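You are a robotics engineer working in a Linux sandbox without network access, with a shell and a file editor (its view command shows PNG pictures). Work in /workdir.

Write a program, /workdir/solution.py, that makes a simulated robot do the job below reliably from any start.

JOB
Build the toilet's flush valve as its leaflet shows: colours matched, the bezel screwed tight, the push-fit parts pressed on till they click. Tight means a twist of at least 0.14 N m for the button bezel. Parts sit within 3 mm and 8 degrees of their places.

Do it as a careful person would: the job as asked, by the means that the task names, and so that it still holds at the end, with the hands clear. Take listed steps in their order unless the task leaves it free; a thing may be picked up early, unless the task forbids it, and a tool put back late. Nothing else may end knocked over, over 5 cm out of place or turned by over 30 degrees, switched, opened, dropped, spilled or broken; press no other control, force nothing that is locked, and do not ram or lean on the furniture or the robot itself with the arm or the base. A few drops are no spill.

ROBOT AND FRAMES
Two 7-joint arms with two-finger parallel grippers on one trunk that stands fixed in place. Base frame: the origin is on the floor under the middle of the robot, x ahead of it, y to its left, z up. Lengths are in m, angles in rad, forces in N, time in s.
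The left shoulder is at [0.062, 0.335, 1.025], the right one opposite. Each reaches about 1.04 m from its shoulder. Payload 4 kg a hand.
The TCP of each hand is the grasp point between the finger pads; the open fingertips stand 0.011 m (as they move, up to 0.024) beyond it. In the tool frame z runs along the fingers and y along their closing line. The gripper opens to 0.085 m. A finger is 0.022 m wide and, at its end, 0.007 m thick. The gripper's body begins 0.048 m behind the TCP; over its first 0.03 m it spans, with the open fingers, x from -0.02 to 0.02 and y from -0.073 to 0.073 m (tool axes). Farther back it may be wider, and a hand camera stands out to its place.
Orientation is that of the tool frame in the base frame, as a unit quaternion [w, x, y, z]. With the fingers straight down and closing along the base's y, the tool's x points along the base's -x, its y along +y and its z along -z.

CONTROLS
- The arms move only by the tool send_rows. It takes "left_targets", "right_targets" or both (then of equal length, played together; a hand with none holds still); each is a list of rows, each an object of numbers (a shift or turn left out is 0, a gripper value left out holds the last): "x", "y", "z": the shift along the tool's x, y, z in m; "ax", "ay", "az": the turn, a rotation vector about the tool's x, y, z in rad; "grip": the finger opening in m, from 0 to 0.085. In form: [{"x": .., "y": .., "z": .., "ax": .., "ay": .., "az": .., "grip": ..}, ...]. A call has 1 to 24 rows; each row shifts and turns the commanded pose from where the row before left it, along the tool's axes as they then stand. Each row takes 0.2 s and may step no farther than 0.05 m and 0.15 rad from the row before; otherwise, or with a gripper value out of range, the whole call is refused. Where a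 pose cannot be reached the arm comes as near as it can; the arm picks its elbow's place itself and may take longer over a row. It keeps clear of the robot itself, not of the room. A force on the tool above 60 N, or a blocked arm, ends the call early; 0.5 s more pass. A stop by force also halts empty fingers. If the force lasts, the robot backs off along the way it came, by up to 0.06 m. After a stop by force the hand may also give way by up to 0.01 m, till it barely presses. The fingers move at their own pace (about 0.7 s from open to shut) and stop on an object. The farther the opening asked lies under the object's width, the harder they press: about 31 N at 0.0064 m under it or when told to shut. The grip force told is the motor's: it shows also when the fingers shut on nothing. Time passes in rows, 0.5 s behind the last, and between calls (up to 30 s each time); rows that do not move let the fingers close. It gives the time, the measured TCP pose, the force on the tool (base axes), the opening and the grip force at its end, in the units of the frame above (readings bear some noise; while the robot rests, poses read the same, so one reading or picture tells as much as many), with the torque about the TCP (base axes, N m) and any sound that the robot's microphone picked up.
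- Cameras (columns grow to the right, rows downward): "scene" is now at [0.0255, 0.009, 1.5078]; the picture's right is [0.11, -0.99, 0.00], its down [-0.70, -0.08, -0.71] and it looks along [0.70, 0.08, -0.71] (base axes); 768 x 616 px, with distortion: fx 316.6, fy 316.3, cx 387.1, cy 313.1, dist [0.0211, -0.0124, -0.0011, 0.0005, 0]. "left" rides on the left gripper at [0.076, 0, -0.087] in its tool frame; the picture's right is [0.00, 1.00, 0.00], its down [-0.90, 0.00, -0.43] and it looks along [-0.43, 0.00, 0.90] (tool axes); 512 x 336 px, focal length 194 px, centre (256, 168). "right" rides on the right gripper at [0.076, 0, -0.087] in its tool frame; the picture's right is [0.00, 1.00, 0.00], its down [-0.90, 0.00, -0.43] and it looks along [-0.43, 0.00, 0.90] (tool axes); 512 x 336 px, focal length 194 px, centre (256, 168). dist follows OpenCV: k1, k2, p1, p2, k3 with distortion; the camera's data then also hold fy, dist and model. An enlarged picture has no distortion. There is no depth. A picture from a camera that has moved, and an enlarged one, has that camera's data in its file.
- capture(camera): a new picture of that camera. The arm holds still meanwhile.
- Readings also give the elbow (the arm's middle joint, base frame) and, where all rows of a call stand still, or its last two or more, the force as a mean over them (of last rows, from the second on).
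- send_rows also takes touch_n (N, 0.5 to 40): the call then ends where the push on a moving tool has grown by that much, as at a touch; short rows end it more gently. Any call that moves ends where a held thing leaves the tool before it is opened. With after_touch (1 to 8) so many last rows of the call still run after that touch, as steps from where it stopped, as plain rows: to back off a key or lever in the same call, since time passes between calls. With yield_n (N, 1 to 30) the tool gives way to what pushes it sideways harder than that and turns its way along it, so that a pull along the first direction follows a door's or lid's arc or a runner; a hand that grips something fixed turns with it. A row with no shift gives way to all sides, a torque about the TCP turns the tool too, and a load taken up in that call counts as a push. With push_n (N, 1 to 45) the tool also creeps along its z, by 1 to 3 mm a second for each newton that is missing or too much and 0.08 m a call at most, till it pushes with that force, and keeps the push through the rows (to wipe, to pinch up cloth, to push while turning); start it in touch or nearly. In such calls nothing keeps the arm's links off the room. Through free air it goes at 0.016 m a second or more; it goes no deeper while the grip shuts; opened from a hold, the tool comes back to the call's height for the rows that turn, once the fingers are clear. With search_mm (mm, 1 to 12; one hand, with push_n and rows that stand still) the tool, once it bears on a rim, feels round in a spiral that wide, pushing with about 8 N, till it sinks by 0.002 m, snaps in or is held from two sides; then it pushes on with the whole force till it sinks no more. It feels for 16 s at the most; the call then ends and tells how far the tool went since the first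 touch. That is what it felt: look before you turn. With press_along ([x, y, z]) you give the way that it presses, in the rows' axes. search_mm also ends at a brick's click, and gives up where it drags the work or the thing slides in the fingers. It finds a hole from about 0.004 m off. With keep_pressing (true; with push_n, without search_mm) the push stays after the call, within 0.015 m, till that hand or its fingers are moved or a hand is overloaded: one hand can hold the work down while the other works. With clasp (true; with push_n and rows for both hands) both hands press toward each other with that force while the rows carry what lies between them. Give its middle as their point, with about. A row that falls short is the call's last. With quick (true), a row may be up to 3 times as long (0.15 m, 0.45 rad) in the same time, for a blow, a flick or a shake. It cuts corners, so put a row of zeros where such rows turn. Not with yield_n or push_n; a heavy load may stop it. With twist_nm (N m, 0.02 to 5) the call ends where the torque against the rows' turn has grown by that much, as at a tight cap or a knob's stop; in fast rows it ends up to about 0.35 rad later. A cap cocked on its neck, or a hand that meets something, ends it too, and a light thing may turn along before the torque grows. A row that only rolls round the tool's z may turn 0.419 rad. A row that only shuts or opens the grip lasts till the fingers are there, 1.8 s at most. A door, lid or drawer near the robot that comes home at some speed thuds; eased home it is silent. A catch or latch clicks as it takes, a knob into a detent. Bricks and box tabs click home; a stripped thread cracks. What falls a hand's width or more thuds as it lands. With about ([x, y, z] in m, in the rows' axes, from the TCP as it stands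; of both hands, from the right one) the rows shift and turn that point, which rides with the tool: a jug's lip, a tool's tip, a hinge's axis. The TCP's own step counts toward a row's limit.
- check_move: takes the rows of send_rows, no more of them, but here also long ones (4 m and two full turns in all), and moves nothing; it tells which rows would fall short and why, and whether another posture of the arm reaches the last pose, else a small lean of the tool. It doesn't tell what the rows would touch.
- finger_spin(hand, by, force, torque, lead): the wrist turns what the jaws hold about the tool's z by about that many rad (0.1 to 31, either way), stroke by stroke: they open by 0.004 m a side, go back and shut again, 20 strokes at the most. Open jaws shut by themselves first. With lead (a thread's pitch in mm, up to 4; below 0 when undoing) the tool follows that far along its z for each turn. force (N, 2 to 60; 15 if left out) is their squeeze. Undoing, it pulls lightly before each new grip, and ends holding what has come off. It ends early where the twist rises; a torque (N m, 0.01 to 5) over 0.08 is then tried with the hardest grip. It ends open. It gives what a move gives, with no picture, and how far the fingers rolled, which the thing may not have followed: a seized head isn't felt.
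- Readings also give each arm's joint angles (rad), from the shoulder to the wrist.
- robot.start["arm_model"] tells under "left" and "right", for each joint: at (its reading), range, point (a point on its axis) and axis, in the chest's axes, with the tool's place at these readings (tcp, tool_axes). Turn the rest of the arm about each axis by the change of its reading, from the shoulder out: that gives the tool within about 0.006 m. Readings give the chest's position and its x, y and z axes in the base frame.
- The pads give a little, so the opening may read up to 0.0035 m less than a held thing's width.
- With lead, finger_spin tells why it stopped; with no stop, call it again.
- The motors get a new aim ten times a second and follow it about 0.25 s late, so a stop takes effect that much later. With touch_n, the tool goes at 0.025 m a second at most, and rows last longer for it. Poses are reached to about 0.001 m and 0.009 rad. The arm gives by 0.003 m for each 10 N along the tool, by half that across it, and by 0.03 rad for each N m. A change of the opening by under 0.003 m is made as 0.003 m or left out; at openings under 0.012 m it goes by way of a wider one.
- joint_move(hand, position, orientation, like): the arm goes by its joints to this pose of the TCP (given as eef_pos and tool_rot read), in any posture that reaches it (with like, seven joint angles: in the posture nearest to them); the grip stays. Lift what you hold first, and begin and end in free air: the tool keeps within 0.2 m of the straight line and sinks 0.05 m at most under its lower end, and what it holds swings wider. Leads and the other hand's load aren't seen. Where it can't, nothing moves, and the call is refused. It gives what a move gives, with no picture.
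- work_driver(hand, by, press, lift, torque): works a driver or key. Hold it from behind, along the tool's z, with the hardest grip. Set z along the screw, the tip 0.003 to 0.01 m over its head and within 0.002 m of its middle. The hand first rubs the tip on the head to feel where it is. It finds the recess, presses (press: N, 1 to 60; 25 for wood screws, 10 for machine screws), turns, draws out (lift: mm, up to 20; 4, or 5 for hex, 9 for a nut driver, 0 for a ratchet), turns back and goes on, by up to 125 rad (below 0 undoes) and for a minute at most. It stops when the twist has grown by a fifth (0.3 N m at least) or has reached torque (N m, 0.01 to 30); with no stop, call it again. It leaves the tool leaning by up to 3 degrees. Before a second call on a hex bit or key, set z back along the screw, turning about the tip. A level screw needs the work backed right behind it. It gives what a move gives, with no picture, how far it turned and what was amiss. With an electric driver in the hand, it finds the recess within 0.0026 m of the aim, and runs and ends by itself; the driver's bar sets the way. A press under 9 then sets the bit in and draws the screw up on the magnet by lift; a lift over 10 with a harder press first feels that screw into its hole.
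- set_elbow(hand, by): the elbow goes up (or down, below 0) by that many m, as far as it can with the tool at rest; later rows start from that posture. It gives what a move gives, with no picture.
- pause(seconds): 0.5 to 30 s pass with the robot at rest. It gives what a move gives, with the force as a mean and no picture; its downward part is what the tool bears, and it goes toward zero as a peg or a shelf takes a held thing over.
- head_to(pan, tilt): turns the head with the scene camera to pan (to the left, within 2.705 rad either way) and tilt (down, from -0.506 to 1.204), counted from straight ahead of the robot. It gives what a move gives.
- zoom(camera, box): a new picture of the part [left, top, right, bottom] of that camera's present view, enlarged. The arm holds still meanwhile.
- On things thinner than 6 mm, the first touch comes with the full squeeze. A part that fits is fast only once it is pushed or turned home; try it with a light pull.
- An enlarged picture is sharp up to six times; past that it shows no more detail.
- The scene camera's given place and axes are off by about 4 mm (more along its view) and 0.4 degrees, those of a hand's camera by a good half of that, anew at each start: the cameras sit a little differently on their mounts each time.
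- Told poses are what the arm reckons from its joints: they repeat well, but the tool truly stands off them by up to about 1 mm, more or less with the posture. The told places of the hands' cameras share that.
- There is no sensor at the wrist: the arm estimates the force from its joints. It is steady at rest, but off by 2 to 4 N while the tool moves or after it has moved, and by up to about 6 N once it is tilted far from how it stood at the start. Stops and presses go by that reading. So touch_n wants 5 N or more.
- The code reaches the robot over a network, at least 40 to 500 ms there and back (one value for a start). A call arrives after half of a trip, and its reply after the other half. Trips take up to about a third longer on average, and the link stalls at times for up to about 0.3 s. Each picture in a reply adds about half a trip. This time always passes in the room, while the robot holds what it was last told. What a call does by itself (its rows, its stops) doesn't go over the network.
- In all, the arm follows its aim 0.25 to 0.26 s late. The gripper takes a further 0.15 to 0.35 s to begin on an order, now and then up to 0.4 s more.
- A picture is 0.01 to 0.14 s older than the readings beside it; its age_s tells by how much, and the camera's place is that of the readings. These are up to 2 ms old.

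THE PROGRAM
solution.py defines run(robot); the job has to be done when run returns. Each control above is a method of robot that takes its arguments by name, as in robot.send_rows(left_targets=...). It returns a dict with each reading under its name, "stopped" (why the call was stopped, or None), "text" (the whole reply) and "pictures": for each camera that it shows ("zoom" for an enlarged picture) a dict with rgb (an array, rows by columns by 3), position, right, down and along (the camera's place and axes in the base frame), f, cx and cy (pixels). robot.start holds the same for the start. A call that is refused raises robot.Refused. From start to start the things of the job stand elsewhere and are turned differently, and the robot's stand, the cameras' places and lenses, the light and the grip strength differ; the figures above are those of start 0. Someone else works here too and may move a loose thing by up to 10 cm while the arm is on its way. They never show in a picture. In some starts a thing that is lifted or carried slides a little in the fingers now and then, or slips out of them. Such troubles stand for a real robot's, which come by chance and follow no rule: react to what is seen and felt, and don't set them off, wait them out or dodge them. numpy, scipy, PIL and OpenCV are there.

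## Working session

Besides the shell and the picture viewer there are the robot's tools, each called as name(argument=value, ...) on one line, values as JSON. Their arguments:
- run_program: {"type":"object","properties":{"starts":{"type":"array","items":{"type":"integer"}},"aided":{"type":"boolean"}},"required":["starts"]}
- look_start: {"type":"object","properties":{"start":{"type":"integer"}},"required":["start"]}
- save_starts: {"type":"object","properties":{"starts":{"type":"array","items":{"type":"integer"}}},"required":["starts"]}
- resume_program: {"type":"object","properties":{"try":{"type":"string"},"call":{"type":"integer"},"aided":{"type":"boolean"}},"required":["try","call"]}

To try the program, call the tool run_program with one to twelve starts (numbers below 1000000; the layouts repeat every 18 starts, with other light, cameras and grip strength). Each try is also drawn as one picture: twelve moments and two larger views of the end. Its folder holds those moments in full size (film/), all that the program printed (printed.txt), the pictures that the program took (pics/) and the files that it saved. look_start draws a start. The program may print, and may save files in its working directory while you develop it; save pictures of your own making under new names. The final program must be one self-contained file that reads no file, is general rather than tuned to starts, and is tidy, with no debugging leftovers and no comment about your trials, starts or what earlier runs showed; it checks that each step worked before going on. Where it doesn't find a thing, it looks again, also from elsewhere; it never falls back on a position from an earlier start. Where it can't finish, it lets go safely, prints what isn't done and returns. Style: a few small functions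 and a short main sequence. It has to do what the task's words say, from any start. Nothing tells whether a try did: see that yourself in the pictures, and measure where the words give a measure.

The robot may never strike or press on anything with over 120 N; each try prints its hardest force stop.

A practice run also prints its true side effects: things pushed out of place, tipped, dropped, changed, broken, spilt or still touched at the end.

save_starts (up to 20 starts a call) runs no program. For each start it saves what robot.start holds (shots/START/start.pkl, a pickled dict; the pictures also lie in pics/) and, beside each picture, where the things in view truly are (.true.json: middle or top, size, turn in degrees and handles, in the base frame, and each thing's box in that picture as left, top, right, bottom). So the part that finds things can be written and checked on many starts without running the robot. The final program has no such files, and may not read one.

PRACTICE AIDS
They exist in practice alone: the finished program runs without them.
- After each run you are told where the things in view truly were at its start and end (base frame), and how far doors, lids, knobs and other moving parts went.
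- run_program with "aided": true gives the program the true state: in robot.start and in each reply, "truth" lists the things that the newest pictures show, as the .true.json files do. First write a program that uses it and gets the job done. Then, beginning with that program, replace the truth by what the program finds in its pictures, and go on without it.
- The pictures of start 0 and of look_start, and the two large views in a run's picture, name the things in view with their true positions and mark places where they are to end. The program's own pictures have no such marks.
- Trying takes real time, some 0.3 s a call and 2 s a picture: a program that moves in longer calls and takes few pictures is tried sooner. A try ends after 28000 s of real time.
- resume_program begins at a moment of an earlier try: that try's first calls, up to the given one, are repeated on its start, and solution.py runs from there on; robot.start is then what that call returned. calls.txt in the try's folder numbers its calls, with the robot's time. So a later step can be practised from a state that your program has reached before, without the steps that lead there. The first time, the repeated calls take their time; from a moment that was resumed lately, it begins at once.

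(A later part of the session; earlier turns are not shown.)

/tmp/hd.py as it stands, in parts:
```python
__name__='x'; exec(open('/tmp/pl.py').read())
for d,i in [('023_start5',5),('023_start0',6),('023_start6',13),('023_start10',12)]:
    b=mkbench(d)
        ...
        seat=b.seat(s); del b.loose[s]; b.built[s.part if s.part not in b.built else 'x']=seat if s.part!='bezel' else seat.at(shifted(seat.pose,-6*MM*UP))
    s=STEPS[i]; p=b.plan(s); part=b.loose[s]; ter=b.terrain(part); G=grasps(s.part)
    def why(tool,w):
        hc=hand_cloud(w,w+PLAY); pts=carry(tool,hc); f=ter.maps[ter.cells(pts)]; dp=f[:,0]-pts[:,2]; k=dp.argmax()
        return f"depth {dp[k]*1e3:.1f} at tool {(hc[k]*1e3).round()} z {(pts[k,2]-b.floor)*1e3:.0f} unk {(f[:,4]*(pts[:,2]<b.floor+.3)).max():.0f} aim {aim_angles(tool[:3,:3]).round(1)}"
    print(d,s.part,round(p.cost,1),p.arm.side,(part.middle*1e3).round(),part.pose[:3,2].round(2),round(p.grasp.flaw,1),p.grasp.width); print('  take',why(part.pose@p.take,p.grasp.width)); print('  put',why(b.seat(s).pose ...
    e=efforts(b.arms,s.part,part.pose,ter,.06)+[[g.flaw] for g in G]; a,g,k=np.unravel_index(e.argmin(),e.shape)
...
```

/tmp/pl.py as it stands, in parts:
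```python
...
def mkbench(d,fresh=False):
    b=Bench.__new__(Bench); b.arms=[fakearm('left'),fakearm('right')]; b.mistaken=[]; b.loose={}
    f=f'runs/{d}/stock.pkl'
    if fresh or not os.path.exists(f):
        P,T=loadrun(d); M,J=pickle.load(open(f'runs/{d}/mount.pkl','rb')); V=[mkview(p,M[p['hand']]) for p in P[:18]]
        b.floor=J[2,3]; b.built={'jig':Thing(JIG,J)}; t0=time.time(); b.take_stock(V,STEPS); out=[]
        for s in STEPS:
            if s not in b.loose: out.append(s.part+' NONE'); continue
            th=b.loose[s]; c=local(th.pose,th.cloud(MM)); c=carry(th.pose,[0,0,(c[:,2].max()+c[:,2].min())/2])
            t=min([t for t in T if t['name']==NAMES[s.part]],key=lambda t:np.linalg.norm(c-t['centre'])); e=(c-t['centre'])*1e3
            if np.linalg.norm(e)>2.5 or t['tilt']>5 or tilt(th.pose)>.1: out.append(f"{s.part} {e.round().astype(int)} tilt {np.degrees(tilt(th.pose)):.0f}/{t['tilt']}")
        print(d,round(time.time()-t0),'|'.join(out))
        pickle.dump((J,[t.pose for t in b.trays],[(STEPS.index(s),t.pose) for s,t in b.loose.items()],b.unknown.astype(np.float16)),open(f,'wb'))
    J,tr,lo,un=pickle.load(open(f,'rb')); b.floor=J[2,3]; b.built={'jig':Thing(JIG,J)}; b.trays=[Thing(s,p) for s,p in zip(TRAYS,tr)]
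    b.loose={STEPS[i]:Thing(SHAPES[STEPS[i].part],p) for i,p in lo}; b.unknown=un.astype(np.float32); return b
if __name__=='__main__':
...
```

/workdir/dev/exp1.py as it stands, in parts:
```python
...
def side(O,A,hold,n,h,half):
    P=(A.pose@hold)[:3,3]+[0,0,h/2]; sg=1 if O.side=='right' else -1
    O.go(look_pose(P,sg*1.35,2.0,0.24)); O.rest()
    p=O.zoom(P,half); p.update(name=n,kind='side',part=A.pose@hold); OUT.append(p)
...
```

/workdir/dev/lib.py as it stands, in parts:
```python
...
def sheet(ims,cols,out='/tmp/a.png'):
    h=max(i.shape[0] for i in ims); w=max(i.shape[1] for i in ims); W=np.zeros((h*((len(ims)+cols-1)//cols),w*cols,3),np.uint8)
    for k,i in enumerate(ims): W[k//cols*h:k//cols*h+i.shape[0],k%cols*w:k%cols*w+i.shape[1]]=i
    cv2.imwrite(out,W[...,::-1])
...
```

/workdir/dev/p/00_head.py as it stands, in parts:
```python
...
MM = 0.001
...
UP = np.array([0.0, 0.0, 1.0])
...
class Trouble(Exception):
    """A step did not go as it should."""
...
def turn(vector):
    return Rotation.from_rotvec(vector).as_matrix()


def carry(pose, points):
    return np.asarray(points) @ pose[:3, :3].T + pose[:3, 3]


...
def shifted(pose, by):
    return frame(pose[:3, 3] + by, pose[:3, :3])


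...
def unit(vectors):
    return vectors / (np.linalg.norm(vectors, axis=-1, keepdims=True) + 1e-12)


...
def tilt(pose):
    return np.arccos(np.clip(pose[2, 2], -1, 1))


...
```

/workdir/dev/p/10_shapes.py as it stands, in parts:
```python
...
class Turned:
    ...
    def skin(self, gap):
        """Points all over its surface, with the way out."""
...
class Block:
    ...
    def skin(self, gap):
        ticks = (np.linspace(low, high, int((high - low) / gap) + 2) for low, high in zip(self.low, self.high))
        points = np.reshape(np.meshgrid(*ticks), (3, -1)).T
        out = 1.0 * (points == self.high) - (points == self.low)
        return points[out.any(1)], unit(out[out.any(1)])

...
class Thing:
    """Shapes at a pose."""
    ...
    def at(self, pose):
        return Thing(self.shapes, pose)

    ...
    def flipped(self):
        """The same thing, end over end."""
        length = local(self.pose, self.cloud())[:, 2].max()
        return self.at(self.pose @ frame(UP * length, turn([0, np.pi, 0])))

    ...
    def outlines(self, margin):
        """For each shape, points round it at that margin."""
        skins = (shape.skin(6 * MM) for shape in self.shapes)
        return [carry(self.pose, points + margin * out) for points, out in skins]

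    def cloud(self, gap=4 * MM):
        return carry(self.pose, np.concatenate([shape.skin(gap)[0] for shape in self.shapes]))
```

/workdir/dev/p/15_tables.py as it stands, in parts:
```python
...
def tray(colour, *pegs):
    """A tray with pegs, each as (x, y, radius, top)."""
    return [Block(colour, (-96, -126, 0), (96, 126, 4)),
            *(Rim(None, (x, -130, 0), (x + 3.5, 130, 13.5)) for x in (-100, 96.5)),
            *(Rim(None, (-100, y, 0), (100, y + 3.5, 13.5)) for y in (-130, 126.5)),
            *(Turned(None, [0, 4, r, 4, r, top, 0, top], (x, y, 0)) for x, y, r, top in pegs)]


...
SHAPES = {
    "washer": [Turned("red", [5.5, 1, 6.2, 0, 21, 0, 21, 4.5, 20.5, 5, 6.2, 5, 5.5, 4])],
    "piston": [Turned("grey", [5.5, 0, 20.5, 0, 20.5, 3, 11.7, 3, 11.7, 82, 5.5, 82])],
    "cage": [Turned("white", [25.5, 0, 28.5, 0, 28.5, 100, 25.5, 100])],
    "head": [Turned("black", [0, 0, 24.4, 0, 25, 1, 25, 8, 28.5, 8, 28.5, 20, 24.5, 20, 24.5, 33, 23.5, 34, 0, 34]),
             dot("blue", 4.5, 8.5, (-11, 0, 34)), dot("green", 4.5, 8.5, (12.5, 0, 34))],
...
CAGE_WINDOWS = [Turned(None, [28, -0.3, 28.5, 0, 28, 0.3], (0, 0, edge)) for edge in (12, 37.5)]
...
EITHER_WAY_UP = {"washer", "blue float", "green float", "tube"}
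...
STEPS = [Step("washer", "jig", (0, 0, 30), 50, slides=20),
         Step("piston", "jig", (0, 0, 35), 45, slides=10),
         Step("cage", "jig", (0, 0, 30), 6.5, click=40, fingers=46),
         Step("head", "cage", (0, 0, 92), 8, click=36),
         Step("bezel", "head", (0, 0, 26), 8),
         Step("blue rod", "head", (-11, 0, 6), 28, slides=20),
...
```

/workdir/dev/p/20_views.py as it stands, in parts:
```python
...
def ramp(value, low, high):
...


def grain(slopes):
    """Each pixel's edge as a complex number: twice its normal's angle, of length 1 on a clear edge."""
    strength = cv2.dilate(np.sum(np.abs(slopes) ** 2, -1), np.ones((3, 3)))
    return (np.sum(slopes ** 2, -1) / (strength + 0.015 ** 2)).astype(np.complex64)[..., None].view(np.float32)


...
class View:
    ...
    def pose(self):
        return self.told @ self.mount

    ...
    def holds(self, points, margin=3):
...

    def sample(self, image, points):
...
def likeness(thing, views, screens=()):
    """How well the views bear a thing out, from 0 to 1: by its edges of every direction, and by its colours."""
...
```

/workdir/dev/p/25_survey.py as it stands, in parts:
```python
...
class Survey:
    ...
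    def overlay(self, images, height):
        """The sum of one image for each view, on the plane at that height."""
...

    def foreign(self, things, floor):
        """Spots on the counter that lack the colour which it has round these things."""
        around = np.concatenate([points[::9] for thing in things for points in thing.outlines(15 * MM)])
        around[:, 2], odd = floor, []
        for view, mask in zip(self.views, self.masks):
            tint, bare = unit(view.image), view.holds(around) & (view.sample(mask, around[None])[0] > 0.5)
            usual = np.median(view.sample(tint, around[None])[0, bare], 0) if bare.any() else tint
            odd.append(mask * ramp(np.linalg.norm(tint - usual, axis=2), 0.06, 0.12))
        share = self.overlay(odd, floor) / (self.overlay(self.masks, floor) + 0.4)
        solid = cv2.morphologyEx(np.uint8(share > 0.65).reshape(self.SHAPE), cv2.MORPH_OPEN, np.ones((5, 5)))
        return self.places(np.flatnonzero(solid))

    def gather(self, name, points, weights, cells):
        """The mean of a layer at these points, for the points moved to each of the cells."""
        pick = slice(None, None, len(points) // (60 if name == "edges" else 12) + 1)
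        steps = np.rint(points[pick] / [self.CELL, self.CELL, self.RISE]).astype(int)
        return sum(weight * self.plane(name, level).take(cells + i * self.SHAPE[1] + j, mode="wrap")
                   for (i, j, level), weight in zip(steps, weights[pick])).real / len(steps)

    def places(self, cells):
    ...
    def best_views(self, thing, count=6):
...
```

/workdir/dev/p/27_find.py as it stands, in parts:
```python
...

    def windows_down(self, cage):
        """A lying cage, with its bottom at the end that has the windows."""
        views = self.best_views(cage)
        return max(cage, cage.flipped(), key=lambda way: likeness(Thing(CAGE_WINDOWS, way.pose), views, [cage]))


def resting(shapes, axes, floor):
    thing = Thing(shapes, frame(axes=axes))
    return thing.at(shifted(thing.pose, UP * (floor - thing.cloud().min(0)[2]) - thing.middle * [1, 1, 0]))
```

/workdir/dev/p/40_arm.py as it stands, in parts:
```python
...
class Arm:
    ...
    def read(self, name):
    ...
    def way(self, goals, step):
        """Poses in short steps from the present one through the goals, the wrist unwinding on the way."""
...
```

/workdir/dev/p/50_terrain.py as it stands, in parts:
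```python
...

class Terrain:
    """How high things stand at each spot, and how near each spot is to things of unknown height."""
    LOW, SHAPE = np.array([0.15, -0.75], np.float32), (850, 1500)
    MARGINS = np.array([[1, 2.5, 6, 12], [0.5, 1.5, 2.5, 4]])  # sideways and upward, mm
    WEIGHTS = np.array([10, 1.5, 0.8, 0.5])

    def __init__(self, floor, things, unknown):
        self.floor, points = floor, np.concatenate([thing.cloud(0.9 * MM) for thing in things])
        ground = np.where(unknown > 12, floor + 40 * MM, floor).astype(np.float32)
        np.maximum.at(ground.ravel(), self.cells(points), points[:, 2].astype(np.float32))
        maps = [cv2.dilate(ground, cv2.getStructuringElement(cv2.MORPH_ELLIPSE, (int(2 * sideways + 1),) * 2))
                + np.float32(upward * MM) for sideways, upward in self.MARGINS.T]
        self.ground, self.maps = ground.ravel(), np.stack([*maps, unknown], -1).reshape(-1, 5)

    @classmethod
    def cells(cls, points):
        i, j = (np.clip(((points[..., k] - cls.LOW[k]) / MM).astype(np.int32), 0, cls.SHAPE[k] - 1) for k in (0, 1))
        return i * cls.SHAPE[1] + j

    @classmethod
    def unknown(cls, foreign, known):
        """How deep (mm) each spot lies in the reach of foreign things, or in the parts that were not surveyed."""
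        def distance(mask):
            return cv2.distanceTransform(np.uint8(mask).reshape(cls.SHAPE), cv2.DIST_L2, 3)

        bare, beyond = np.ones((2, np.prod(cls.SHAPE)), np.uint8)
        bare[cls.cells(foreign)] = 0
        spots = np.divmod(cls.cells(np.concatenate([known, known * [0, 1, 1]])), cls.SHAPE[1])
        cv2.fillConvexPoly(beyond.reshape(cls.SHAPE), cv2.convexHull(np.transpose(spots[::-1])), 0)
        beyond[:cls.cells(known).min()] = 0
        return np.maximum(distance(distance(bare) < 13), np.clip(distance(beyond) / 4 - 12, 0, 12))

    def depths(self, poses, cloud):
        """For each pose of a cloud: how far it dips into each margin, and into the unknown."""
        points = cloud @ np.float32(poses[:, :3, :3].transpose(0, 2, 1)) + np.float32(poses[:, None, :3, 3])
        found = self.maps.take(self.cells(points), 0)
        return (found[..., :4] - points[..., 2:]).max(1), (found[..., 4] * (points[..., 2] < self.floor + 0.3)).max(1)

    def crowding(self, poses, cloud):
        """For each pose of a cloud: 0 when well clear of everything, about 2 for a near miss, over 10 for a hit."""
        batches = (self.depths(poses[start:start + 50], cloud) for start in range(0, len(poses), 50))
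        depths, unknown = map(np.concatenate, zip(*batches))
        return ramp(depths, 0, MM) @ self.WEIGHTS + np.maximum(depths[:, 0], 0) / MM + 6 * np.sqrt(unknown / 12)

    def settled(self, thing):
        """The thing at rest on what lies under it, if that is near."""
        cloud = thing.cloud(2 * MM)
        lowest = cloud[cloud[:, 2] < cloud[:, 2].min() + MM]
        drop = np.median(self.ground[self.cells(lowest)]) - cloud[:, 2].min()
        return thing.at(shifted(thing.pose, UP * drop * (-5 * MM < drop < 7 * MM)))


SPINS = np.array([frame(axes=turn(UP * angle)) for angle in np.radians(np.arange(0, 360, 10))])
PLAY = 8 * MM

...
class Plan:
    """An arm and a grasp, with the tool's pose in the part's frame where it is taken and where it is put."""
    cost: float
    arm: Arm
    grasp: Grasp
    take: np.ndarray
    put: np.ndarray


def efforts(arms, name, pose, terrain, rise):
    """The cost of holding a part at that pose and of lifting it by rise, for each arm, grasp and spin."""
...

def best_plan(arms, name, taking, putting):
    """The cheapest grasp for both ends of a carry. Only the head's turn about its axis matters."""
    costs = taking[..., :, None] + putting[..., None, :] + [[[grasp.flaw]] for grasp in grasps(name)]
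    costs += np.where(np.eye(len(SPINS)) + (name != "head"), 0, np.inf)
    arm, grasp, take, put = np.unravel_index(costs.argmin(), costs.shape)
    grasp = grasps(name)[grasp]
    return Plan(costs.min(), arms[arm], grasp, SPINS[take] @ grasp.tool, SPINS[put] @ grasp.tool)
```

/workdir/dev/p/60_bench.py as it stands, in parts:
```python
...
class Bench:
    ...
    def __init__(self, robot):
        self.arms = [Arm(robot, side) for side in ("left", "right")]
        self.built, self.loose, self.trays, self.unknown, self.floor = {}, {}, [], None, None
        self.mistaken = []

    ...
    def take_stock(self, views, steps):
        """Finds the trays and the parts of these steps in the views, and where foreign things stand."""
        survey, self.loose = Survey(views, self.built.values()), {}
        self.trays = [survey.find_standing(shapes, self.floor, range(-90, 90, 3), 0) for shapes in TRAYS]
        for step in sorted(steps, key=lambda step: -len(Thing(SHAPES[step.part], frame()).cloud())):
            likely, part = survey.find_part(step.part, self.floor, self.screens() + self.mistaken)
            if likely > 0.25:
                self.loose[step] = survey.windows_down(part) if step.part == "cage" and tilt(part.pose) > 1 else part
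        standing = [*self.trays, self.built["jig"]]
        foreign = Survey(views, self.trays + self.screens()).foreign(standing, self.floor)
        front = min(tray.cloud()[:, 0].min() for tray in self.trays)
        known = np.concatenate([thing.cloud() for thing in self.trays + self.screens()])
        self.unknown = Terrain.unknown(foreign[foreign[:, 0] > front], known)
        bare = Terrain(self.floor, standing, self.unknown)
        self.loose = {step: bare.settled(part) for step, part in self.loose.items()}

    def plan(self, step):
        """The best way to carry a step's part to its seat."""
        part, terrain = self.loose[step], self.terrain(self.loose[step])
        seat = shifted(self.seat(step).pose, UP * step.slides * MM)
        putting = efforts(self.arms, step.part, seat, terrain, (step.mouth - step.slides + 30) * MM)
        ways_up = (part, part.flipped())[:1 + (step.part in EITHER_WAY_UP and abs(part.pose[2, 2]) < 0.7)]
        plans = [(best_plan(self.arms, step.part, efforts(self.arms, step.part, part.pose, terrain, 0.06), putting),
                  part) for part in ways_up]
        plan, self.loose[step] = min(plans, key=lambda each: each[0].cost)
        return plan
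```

```bash
cd /workdir; python3 - <<'E'
p='dev/p/25_survey.py'; s=open(p).read()
old=s[s.index("    def foreign("):s.index("    def gather(")]
new='''    def foreign(self, things, floor):
        """The tops of what hides the counter, whose colour is taken from round these things."""
        around = np.concatenate([points[::9] for thing in things for points in thing.outlines(15 * MM)])
        around[:, 2], odd, bare = floor, [], []
        for view, mask in zip(self.views, self.masks):
            tint, seen = unit(view.image), view.holds(around) & (view.sample(mask, around[None])[0] > 0.5)
            usual = np.median(view.sample(tint, around[None])[0, seen], 0) if seen.any() else tint
            odd.append(mask * ramp(np.linalg.norm(tint - usual, axis=2), 0.06, 0.12))
            bare.append(cv2.erode(mask - odd[-1], np.ones((7, 7))))
        solid = np.uint8(self.overlay(odd, floor) > 0.65 * self.overlay(self.masks, floor) + 0.3).reshape(self.SHAPE)
        solid = cv2.morphologyEx(cv2.morphologyEx(solid, cv2.MORPH_OPEN, disc(2)), cv2.MORPH_CLOSE, disc(12))
        cells = np.flatnonzero(solid)
        hidden = [self.overlay(bare, floor + rise)[cells] < 1.5 for rise in np.arange(0.04, 0.3, 0.02)]
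        return self.places(cells) + np.outer(floor + 0.04 + 0.02 * np.cumprod(hidden, 0).sum(0), UP)

'''
s=s.replace(old,new); open(p,'w').write(s)
p='dev/p/20_views.py'; s=open(p).read()
s=s.replace('''def grain(slopes):''','''def disc(radius):
    return cv2.getStructuringElement(cv2.MORPH_ELLIPSE, (int(2 * radius + 1),) * 2)


def grain(slopes):''',1); open(p,'w').write(s)
p='dev/p/50_terrain.py'; s=open(p).read()
old=s[s.index("class Terrain:"):s.index("    def settled(")]
new='''class Terrain:
    """How high things stand at each spot of a millimetre grid, also with growing margins round them."""
    LOW, SHAPE = np.array([0.15, -0.75], np.float32), (850, 1500)
    MARGINS = [(1, 0.5), (2.5, 1.5), (6, 2.5), (12, 4)]  # sideways and upward, mm
    WEIGHTS = np.array([10, 1.5, 0.8, 0.5])

    def __init__(self, ground, things):
        points = np.concatenate([thing.cloud(0.9 * MM) for thing in things])
        self.ground = ground.flatten()
        np.maximum.at(self.ground, self.cells(points), np.float32(points[:, 2]))
        self.maps = np.stack([cv2.dilate(self.ground.reshape(self.SHAPE), disc(sideways)).ravel() + upward * MM
                              for sideways, upward in self.MARGINS], -1)

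    @classmethod
    def cells(cls, points):
        i, j = (np.clip(((points[..., k] - cls.LOW[k]) / MM).astype(np.int32), 0, cls.SHAPE[k] - 1) for k in (0, 1))
        return i * cls.SHAPE[1] + j

    @classmethod
    def surroundings(cls, floor, known, foreign):
        """The counter with the foreign things on it. Well beyond the known things, walls are taken to rise."""
        beyond, spots = np.ones(cls.SHAPE, np.uint8), cls.cells(np.concatenate([known, known * [0, 1, 1]]))
        cv2.fillConvexPoly(beyond, cv2.convexHull(np.transpose(np.divmod(spots, cls.SHAPE[1])[::-1])), 0)
        beyond[:cls.cells(known).min() // cls.SHAPE[1]] = 0
        ground = np.float32(floor + np.clip(4 * MM * cv2.distanceTransform(beyond, cv2.DIST_L2, 3) - 0.2, 0, 0.3))
        np.maximum.at(ground.ravel(), cls.cells(foreign), np.float32(foreign[:, 2]))
        return np.where(ground > floor + 0.1, cv2.dilate(ground, disc(8)), cv2.dilate(ground, disc(3)))

    def depths(self, poses, cloud):
        """For each pose of a cloud: how far it dips into each margin."""
        found = []
        for batch in np.array_split(np.float32(poses), len(poses) // 50 + 1):
            points = cloud @ batch[:, :3, :3].transpose(0, 2, 1) + batch[:, None, :3, 3]
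            heights = self.maps.take(self.cells(points), 0)
            found.append(np.transpose([(heights[..., k] - points[..., 2]).max(1) for k in range(4)]))
        return np.concatenate(found)

    def crowding(self, poses, cloud):
        """For each pose of a cloud: 0 when well clear of everything, about 2 for a near miss, over 10 for a hit."""
        depths = self.depths(poses, cloud)
        return ramp(depths, 0, MM) @ self.WEIGHTS + np.maximum(depths[:, 0], 0) / MM

'''
s=s.replace(old,new).replace("PLAY = 8 * MM","PLAY = 6 * MM")
s=s.replace("        return np.where(ground > floor + 0.1, cv2.dilate(ground, disc(8)), cv2.dilate(ground, disc(3)))\n","        return np.maximum(cv2.dilate(ground, disc(2)), cv2.dilate(ground * (ground > floor + 0.13), disc(10)))\n")
s=s.replace('''    def settled(self, thing):''','''    def roomiest(self, tray):
        """The spot on a tray's floor that lies farthest from everything."""
        spots = carry(tray.pose, tray.shapes[0].skin(4 * MM)[0] * [1, 1, 0] + 4 * MM * UP)
        free = np.uint8(self.ground < spots[0, 2] + 3 * MM).reshape(self.SHAPE)
        return spots[cv2.distanceTransform(free, cv2.DIST_L2, 3).ravel()[self.cells(spots)].argmax()]

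    def settled(self, thing):''')
open(p,'w').write(s)
p='dev/p/60_bench.py'; s=open(p).read()
s=s.replace("self.unknown","self.ground").replace("return Terrain(self.floor, [thing for thing in things if thing is not without], self.ground)","return Terrain(self.ground, [thing for thing in things if thing is not without])")
s=s.replace("Terrain.unknown(foreign[foreign[:, 0] > front], known)","Terrain.surroundings(self.floor, known, foreign[foreign[:, 0] > front])").replace("Terrain(self.floor, standing, self.ground)","Terrain(self.ground, standing)")
old=s[s.index("    def plan(self, step):"):]
new='''    def plan(self, step):
        """The best way to carry a step's part to its seat, or first to a spot from where that is easier."""
        part, terrain = self.loose[step], self.terrain(self.loose[step])
        seat = shifted(self.seat(step).pose, UP * step.slides * MM)
        putting = efforts(self.arms, step.part, seat, terrain, (step.mouth - step.slides + 30) * MM)
        taking = efforts(self.arms, step.part, part.pose, terrain, 0.06)
        plans = [(best_plan(self.arms, step.part, taking, putting), 0)]
        if plans[0][0].cost > 10:
            for stopover in self.stopovers(step, terrain):
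                there = efforts(self.arms, step.part, stopover, terrain, 0.06)
                plans.append((best_plan(self.arms, step.part, taking, there, stopover),
                              best_plan(self.arms, step.part, there, putting).cost + 2))
        plan, _ = min(plans, key=lambda each: each[0].cost + each[1])
        if not np.isfinite(plan.cost):
            raise Trouble(f"the {step.part} is out of reach")
        return plan

    def stopovers(self, step, terrain):
        """Poses in which a part may be set down in a tray: lying, and standing if it has a foot."""
        yaws = [turn(UP * yaw) for yaw in np.radians(np.arange(0, 360, 45))]
        lying = [yaw @ turn([0, np.pi / 2, 0]) for yaw in yaws]
        standing = yaws if step.part == "head" else [] if "rod" in step.part else yaws[:1]
        upright = tilt(self.loose[step].pose) < 0.5 and standing
        for spot in map(terrain.roomiest, self.trays):
            for axes in standing + ([] if upright else lying):
                yield shifted(resting(SHAPES[step.part], axes, 0).pose, spot)
'''
s=s.replace(old,new)
s=s.replace('''            if likely > 0.25:
                self.loose[step] = survey.windows_down(part) if step.part == "cage" and tilt(part.pose) > 1 else part
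''','''            if likely > 0.25:
                self.loose[step] = survey.right_way_round(step.part, part)
''')
open(p,'w').write(s)
p='dev/p/27_find.py'; s=open(p).read()
old=s[s.index("    def windows_down"):s.index("def resting")]
new='''    def right_way_round(self, name, part):
        """Settles which end is the top, where the outline does not tell."""
        if name == "cage" and tilt(part.pose) > 1:
            views = self.best_views(part)
            return max(part, part.flipped(), key=lambda way: likeness(Thing(CAGE_WINDOWS, way.pose), views, [part]))
        return part.flipped() if name in EITHER_WAY_UP and part.pose[:3, 2] @ [-0.5, 0, 1] < 0 else part


'''
s=s.replace(old,new); open(p,'w').write(s)
p='dev/p/50_terrain.py'; s=open(p).read()
s=s.replace("    put: np.ndarray\n","    put: np.ndarray\n    stopover: np.ndarray\n").replace("def best_plan(arms, name, taking, putting):","def best_plan(arms, name, taking, putting, stopover=None):").replace("SPINS[put] @ grasp.tool)","SPINS[put] @ grasp.tool, stopover)")
open(p,'w').write(s)
p='/tmp/pl.py'; s=open(p).read()
s=s.replace("b.unknown.astype(np.float16)","b.ground").replace("b.unknown=un.astype(np.float32)","b.ground=un")
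s=s.replace("            tk,pt=","            if p.stopover is not None:\n                out.append(f'RELAY {p.cost:.1f}{p.arm.side[0]}'); b.loose[s]=b.loose[s].at(p.stopover); p=b.plan(s); ter=b.terrain(b.loose[s])\n            tk,pt=")
open(p,'w').write(s)
E
export OMP_NUM_THREADS=1 FRESH=1; timeout 570 python3 /tmp/pl.py 023_start0 023_start6 023_start14 > /tmp/o1 2>&1 & timeout 570 python3 /tmp/pl.py 023_start5 023_start10 023_start16; wait; cat /tmp/o1
cat > /tmp/tv.py <<'E'
__name__='x'; exec(open('/tmp/pl.py').read())
ims=[]
for d in sys.argv[1:]:
    b=mkbench(d); t=b.terrain(); g=(t.ground.reshape(t.SHAPE)-b.floor)*1e3
    im=cv2.applyColorMap(np.clip(np.sqrt(np.maximum(g,0)/320)*255,0,255).astype(np.uint8),cv2.COLORMAP_TURBO)[...,::-1]
    ims.append(cv2.resize(im[::-1,::-1][100:620].copy(),None,fx=.6,fy=.6))
sheet(ims,2)
E
python3 /tmp/tv.py 023_start0 023_start5 023_start6 023_start10 023_start14 023_start16
```

```text
023_start5 61 blue rod [-1  1  2] tilt 82/84|stop [-1  1  2] tilt 0/0|stop [-1  1  2] tilt 0/0|tube [-1  0  2] tilt 0/0|funnel [-1  2  2] tilt 0/0
023_start5 29 washer 0.5L | piston 0.1L | cage 0.1L | head 3.0R | bezel 2.3L | blue ro 316.5R (l-1.2 f0.2 c309.8,0.0 s0.7,0.0) | green r 0.1R | large b 4.1R | small b 4.4R | blue fl 0.0R | green f 0.1R | stop 2.5R | stop 3.2R | tube 0.0L | funnel 0.1R
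023_start10 48 washer [ 3 -1 -1] tilt 0/0|cage [2 0 2] tilt 90/90
023_start10 13 washer 0.6L | piston 0.1L | cage 2.9L | head 2.1L | bezel 2.5L | blue ro 0.6R | green r 0.3R | large b 2.3L | small b 6.2R | blue fl 2.4R | green f 5.4L | stop 4.2R | RELAY 2.9r | stop 5.4L | tube 0.1L | funnel 0.1R
023_start16 46 piston [-1  3  1] tilt 0/0|cage [-1  3  1] tilt 0/0|head [-1  2  1] tilt 0/0|tube [-2  3  1] tilt 0/0
023_start16 15 washer 0.5L | piston 0.1L | cage 0.0L | head 2.1L | bezel 2.3L | blue ro 0.0R | green r 0.0R | large b 1.5R | small b 3.2R | blue fl 0.2R | green f 0.0R | stop 3.3R | stop 3.2R | tube 0.1L | funnel 0.0R
023_start0 58 washer [-1 -1  2] tilt 0/0|cage [-4  0  0] tilt 90/90|bezel [-2 -2  1] tilt 0/0|green rod [-1 -1  2] tilt 123/118|tube [-3  0  1] tilt 0/0
023_start0 28 washer 0.5L | piston 0.1L | cage 1.5L | head 5.1L | bezel 2.3L | blue ro 0.6L | RELAY 8.3r | green r 19.1R (l1.2 f0.0 c16.0,0.0 s0.0,0.2) | large b 2.4R | small b 6.5R | blue fl 0.3R | green f 0.3R | stop 3.4R | stop 3.4R | tube 0.6L | funnel 0.3L
023_start6 46 washer [-1  0  3] tilt 0/0|cage [-1 -1  4] tilt 0/0|green rod [ 1 -3 -1] tilt 0/0|large button [ 0 -2 -1] tilt 0/0|small button [ 0 -2 -1] tilt 0/0|blue float [ 2 -2 -1] tilt 0/0|green float [ 0 -2 -1] tilt 0/0|tube [-1 -1 -1] tilt 90/90
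023_start6 15 washer 0.5L | piston 0.1L | cage 0.3L | head 4.6L | bezel 2.1L | blue ro 0.2L | green r 1.2R | large b 3.2R | small b 5.0L | blue fl 0.5R | green f 0.5R | stop 3.6L | stop 3.3L | RELAY 1.7l | tube 2.9L | funnel 0.6L
023_start14 39 washer [ 1 -2  2] tilt 0/0|large button [-1 -2  2] tilt 0/0|stop [-1 -2  2] tilt 0/0|stop [-1 -1  2] tilt 0/0|tube [-2 -2  2] tilt 0/0
023_start14 11 washer 0.8R | piston 0.5L | cage 0.3L | head 2.8L | bezel 2.6L | blue ro 0.6R | green r 0.3R | large b 2.6R | small b 6.9R | blue fl 0.1R | green f 2.0R | stop 3.8R | stop 7.1R (l-0.3 f1.0 c1.4,1.3 s0.3,0.6) | tube 0.1L | funnel 0.1R
```

View /tmp/a.png

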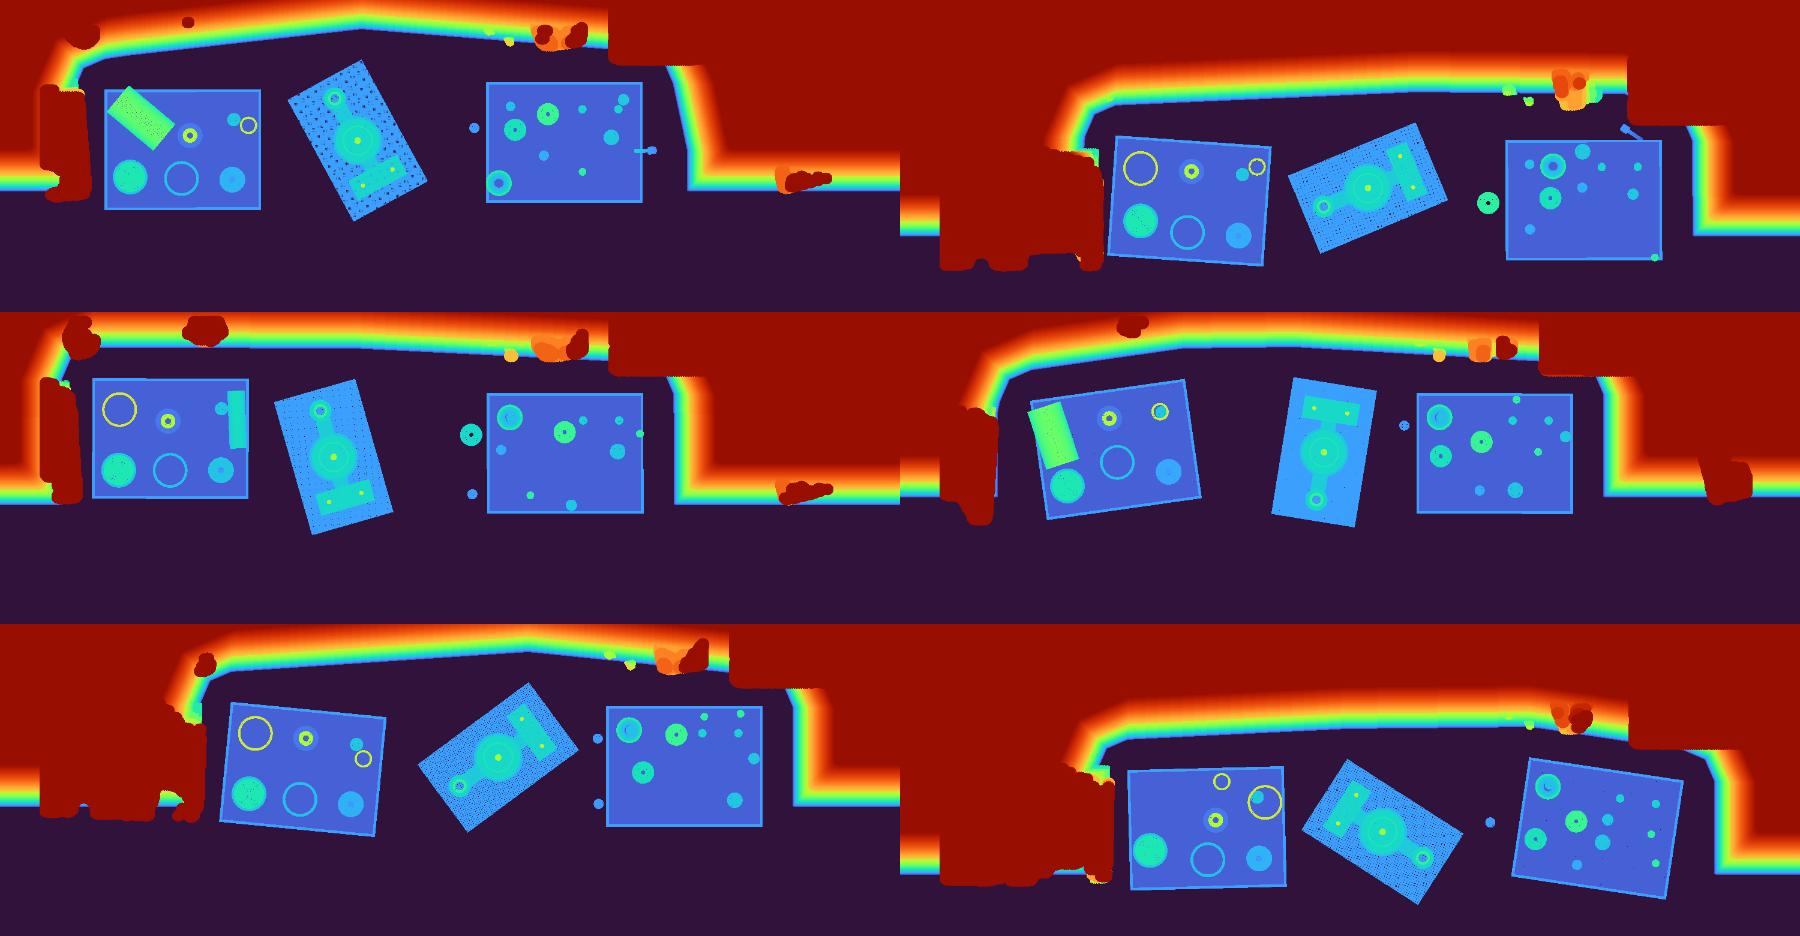

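```bash
cd /workdir; python3 - <<'E'
p='dev/p/25_survey.py'; s=open(p).read()
old=s[s.index("    def foreign("):s.index("    def gather(")]
new='''    def foreign(self, things, floor):
        """Spots on the counter that lack the colour which it has round these things."""
        around = np.concatenate([points[::9] for thing in things for points in thing.outlines(15 * MM)])
        around[:, 2], odd = floor, []
        for view, mask in zip(self.views, self.masks):
            tint, seen = unit(view.image), view.holds(around) & (view.sample(mask, around[None])[0] > 0.5)
            usual = np.median(view.sample(tint, around[None])[0, seen], 0) if seen.any() else tint
            odd.append(mask * ramp(np.linalg.norm(tint - usual, axis=2), 0.06, 0.12))
        solid = np.uint8(self.overlay(odd, floor) > 0.65 * self.overlay(self.masks, floor) + 0.3)
        return self.places(np.flatnonzero(cv2.morphologyEx(solid.reshape(self.SHAPE), cv2.MORPH_OPEN, disc(2))))

'''
s=s.replace(old,new); open(p,'w').write(s)
p='dev/p/50_terrain.py'; s=open(p).read()
old=s[s.index("class Terrain:"):s.index("    def settled(")]
new='''class Terrain:
    """How high things stand at each spot of a millimetre grid, and how near it is to things of unknown height."""
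    LOW, SHAPE = np.array([0.15, -0.75], np.float32), (850, 1500)
    MARGINS = [(1, 0.5), (2.5, 1.5), (6, 2.5), (12, 4)]  # sideways and upward, mm
    WEIGHTS = np.array([10, 1.5, 0.8, 0.5])

    def __init__(self, floor, unknown, things):
        self.floor, points = floor, np.concatenate([thing.cloud(0.9 * MM) for thing in things])
        self.ground = np.float32(floor + 35 * MM * (unknown.ravel() > 12))
        np.maximum.at(self.ground, self.cells(points), np.float32(points[:, 2]))
        self.maps = np.stack([*(cv2.dilate(self.ground.reshape(self.SHAPE), disc(sideways)) + upward * MM
                                for sideways, upward in self.MARGINS), unknown], -1).reshape(-1, 5)

    @classmethod
    def cells(cls, points):
        i, j = (np.clip(((points[..., k] - cls.LOW[k]) / MM).astype(np.int32), 0, cls.SHAPE[k] - 1) for k in (0, 1))
        return i * cls.SHAPE[1] + j

    @classmethod
    def room(cls, free):
        """How far (mm) each spot is from the nearest that is not free."""
        return cv2.distanceTransform(np.uint8(free).reshape(cls.SHAPE), cv2.DIST_L2, 3)

    @classmethod
    def unknown(cls, known, foreign):
        """How deep (mm) each spot lies in a margin round the foreign things, or well beyond the known ones."""
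        bare, beyond = np.ones((2, *cls.SHAPE), np.uint8)
        bare.flat[cls.cells(foreign)] = 0
        spots = np.divmod(cls.cells(np.concatenate([known, known * [0, 1, 1]])), cls.SHAPE[1])
        cv2.fillConvexPoly(beyond, cv2.convexHull(np.transpose(spots[::-1])), 0)
        beyond[:cls.cells(known).min() // cls.SHAPE[1]] = 0
        return np.maximum(cls.room(cls.room(bare) < 13), np.clip(cls.room(beyond) / 8 - 7, 0, 12))

    def depths(self, poses, cloud):
        """For each pose of a cloud: how far it dips under each margin and, last, into the unknown."""
        found = []
        for batch in np.array_split(np.float32(poses), len(poses) // 50 + 1):
            points = cloud @ batch[:, :3, :3].transpose(0, 2, 1) + batch[:, None, :3, 3]
            *heights, unknown = np.moveaxis(self.maps.take(self.cells(points), 0), -1, 0)
            dips = [height - points[..., 2] for height in heights] + [unknown * (points[..., 2] < self.floor + 0.3)]
            found.append(np.transpose([dip.max(1) for dip in dips]))
        return np.concatenate(found)

    def crowding(self, poses, cloud):
        """For each pose of a cloud: 0 when well clear of everything, about 2 for a near miss, over 10 for a hit."""
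        depths = self.depths(poses, cloud)
        return (ramp(depths[:, :4], 0, MM) @ self.WEIGHTS + np.maximum(depths[:, 0], 0) / MM
                + 6 * np.sqrt(depths[:, 4] / 12))

    def roomy_spots(self, tray):
        """The two spots on a tray's floor that lie farthest from everything, and from each other."""
        spots = carry(tray.pose, tray.shapes[0].skin(4 * MM)[0] * [1, 1, 0] + 4 * MM * UP)
        room = self.room(self.ground < spots[0, 2] + 3 * MM).flat[self.cells(spots)]
        best = spots[room.argmax()]
        return best, spots[np.minimum(room, np.linalg.norm(spots - best, axis=1) / (2 * MM)).argmax()]

'''
s=s.replace(old,new); open(p,'w').write(s)
p='dev/p/60_bench.py'; s=open(p).read()
s=s.replace("self.ground","self.unknown").replace("Terrain(self.unknown,","Terrain(self.floor, self.unknown,").replace("Terrain.surroundings(self.floor, known,","Terrain.unknown(known,")
s=s.replace("for spot in map(terrain.roomiest, self.trays):","for spot in itertools.chain(*map(terrain.roomy_spots, self.trays)):")
open(p,'w').write(s)
p='/tmp/pl.py'; s=open(p).read()
s=s.replace("b.ground","b.unknown"); open(p,'w').write(s)
p='/tmp/hd.py'; s=open(p).read()
s=s.replace(",('023_start6',13),('023_start10',12)","").replace("s=STEPS[i]; p=b.plan(s);","s=STEPS[i]; p=b.plan(s)\n    if p.stopover is not None: print('relay',p.cost); b.loose[s]=b.loose[s].at(p.stopover); p=b.plan(s)\n   ").replace("why(b.seat(s).pose@p.put","why(shifted(b.seat(s).pose,UP*s.slides*MM)@p.put"); open(p,'w').write(s)
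E
export OMP_NUM_THREADS=1 FRESH=1; timeout 570 python3 /tmp/pl.py 023_start0 023_start6 023_start14 > /tmp/o1 2>&1 & timeout 570 python3 /tmp/pl.py 023_start5 023_start10 023_start16 023_start9 | grep piston.0; wait; grep piston.0 /tmp/o1; python3 /tmp/hd.py
```

```text
023_start5 29 washer 0.5L | piston 0.1L | cage 0.1L | head 3.0R | bezel 2.3L | blue ro 24.2R (l-1.2 f2.5 c14.9,0.0 s0.8,0.0) | green r 0.1R | large b 4.1R | small b 4.4R | blue fl 0.0R | green f 0.1R | stop 2.5R | stop 3.2R | tube 0.0L | funnel 0.1R
023_start10 17 washer 0.6L | piston 0.1L | cage 2.9L | head 2.1L | bezel 2.5L | blue ro 0.6R | green r 0.3R | large b 2.3L | small b 6.2R | blue fl 2.4R | green f 5.4L | stop 4.2R | RELAY 2.9r | stop 5.4L | tube 0.1L | funnel 0.1R
023_start16 19 washer 0.5L | piston 0.1L | cage 0.0L | head 2.1L | bezel 2.3L | blue ro 0.0R | green r 0.0R | large b 1.5R | small b 3.2R | blue fl 0.2R | green f 0.0R | stop 3.3R | stop 3.2R | tube 0.1L | funnel 0.0R
023_start9 17 washer 0.5L | piston 0.1L | cage 1.6L | head 2.4L | bezel 2.4L | blue ro 0.1R | green r 0.3R | large b 2.6R | small b 3.6R | blue fl 0.0R | green f 0.0R | stop 2.5R | stop 3.2R | tube 0.0L | funnel 0.3R
023_start0 29 washer 0.5L | piston 0.1L | cage 1.5L | head 5.1L | bezel 2.3L | blue ro 0.6L | RELAY 9.8r | green r 19.1R (l1.2 f0.0 c16.0,0.0 s0.0,0.2) | large b 2.4R | small b 6.5R | blue fl 0.3R | green f 0.3R | stop 3.4R | stop 3.4R | tube 0.6L | funnel 0.3L
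023_start6 19 washer 0.5L | piston 0.1L | cage 0.3L | head 3.8L | bezel 2.1L | blue ro 0.2L | green r 1.2R | large b 3.2R | small b 5.0L | blue fl 0.5R | green f 0.5R | stop 3.6L | stop 3.3L | RELAY 1.7l | tube 2.9L | funnel 0.6L
023_start14 14 washer 0.8R | piston 0.5L | cage 0.3L | head 2.8L | bezel 2.6L | blue ro 0.6R | green r 0.3R | large b 2.6R | small b 6.9R | blue fl 0.1R | green f 2.0R | stop 3.8R | stop 7.1R (l-0.3 f1.0 c1.4,1.3 s0.3,0.6) | tube 0.1L | funnel 0.1R
023_start5 blue rod 24.2 right [ 678. -469.  835.] [0.55 0.83 0.14] 2.5 0.012
  take depth -0.5 at tool [-11.  14.  25.] z 1 unk 49 aim [-2.2  0.2  0. ]
  put depth -24.0 at tool [11.  6. 25.] z 180 unk 0 aim [ 2.3 -1.2 -0. ]
  any 21.4 1 2.5 0.012 -1.2 depth -0.5 at tool [-11.  14.  25.] z 1 unk 49 aim [-2.2  0.2  0. ]
relay 9.76075119782444
023_start0 green rod 19.1 right [ 625. -218.  839.] [-0. -1.  0.] 0.0 0.012
  take depth 3.2 at tool [11.  6. 25.] z 1 unk 0 aim [-1.6 -0.4  0. ]
  put depth -7.1 at tool [-11. -16.  15.] z 176 unk 0 aim [ 1.5  1.2 -0. ]
  any 0.6 1 0.1 0.012 1.5 depth -2.2 at tool [11.  6. 25.] z 7 unk 0 aim [-1.6 -0.1  0. ]
```

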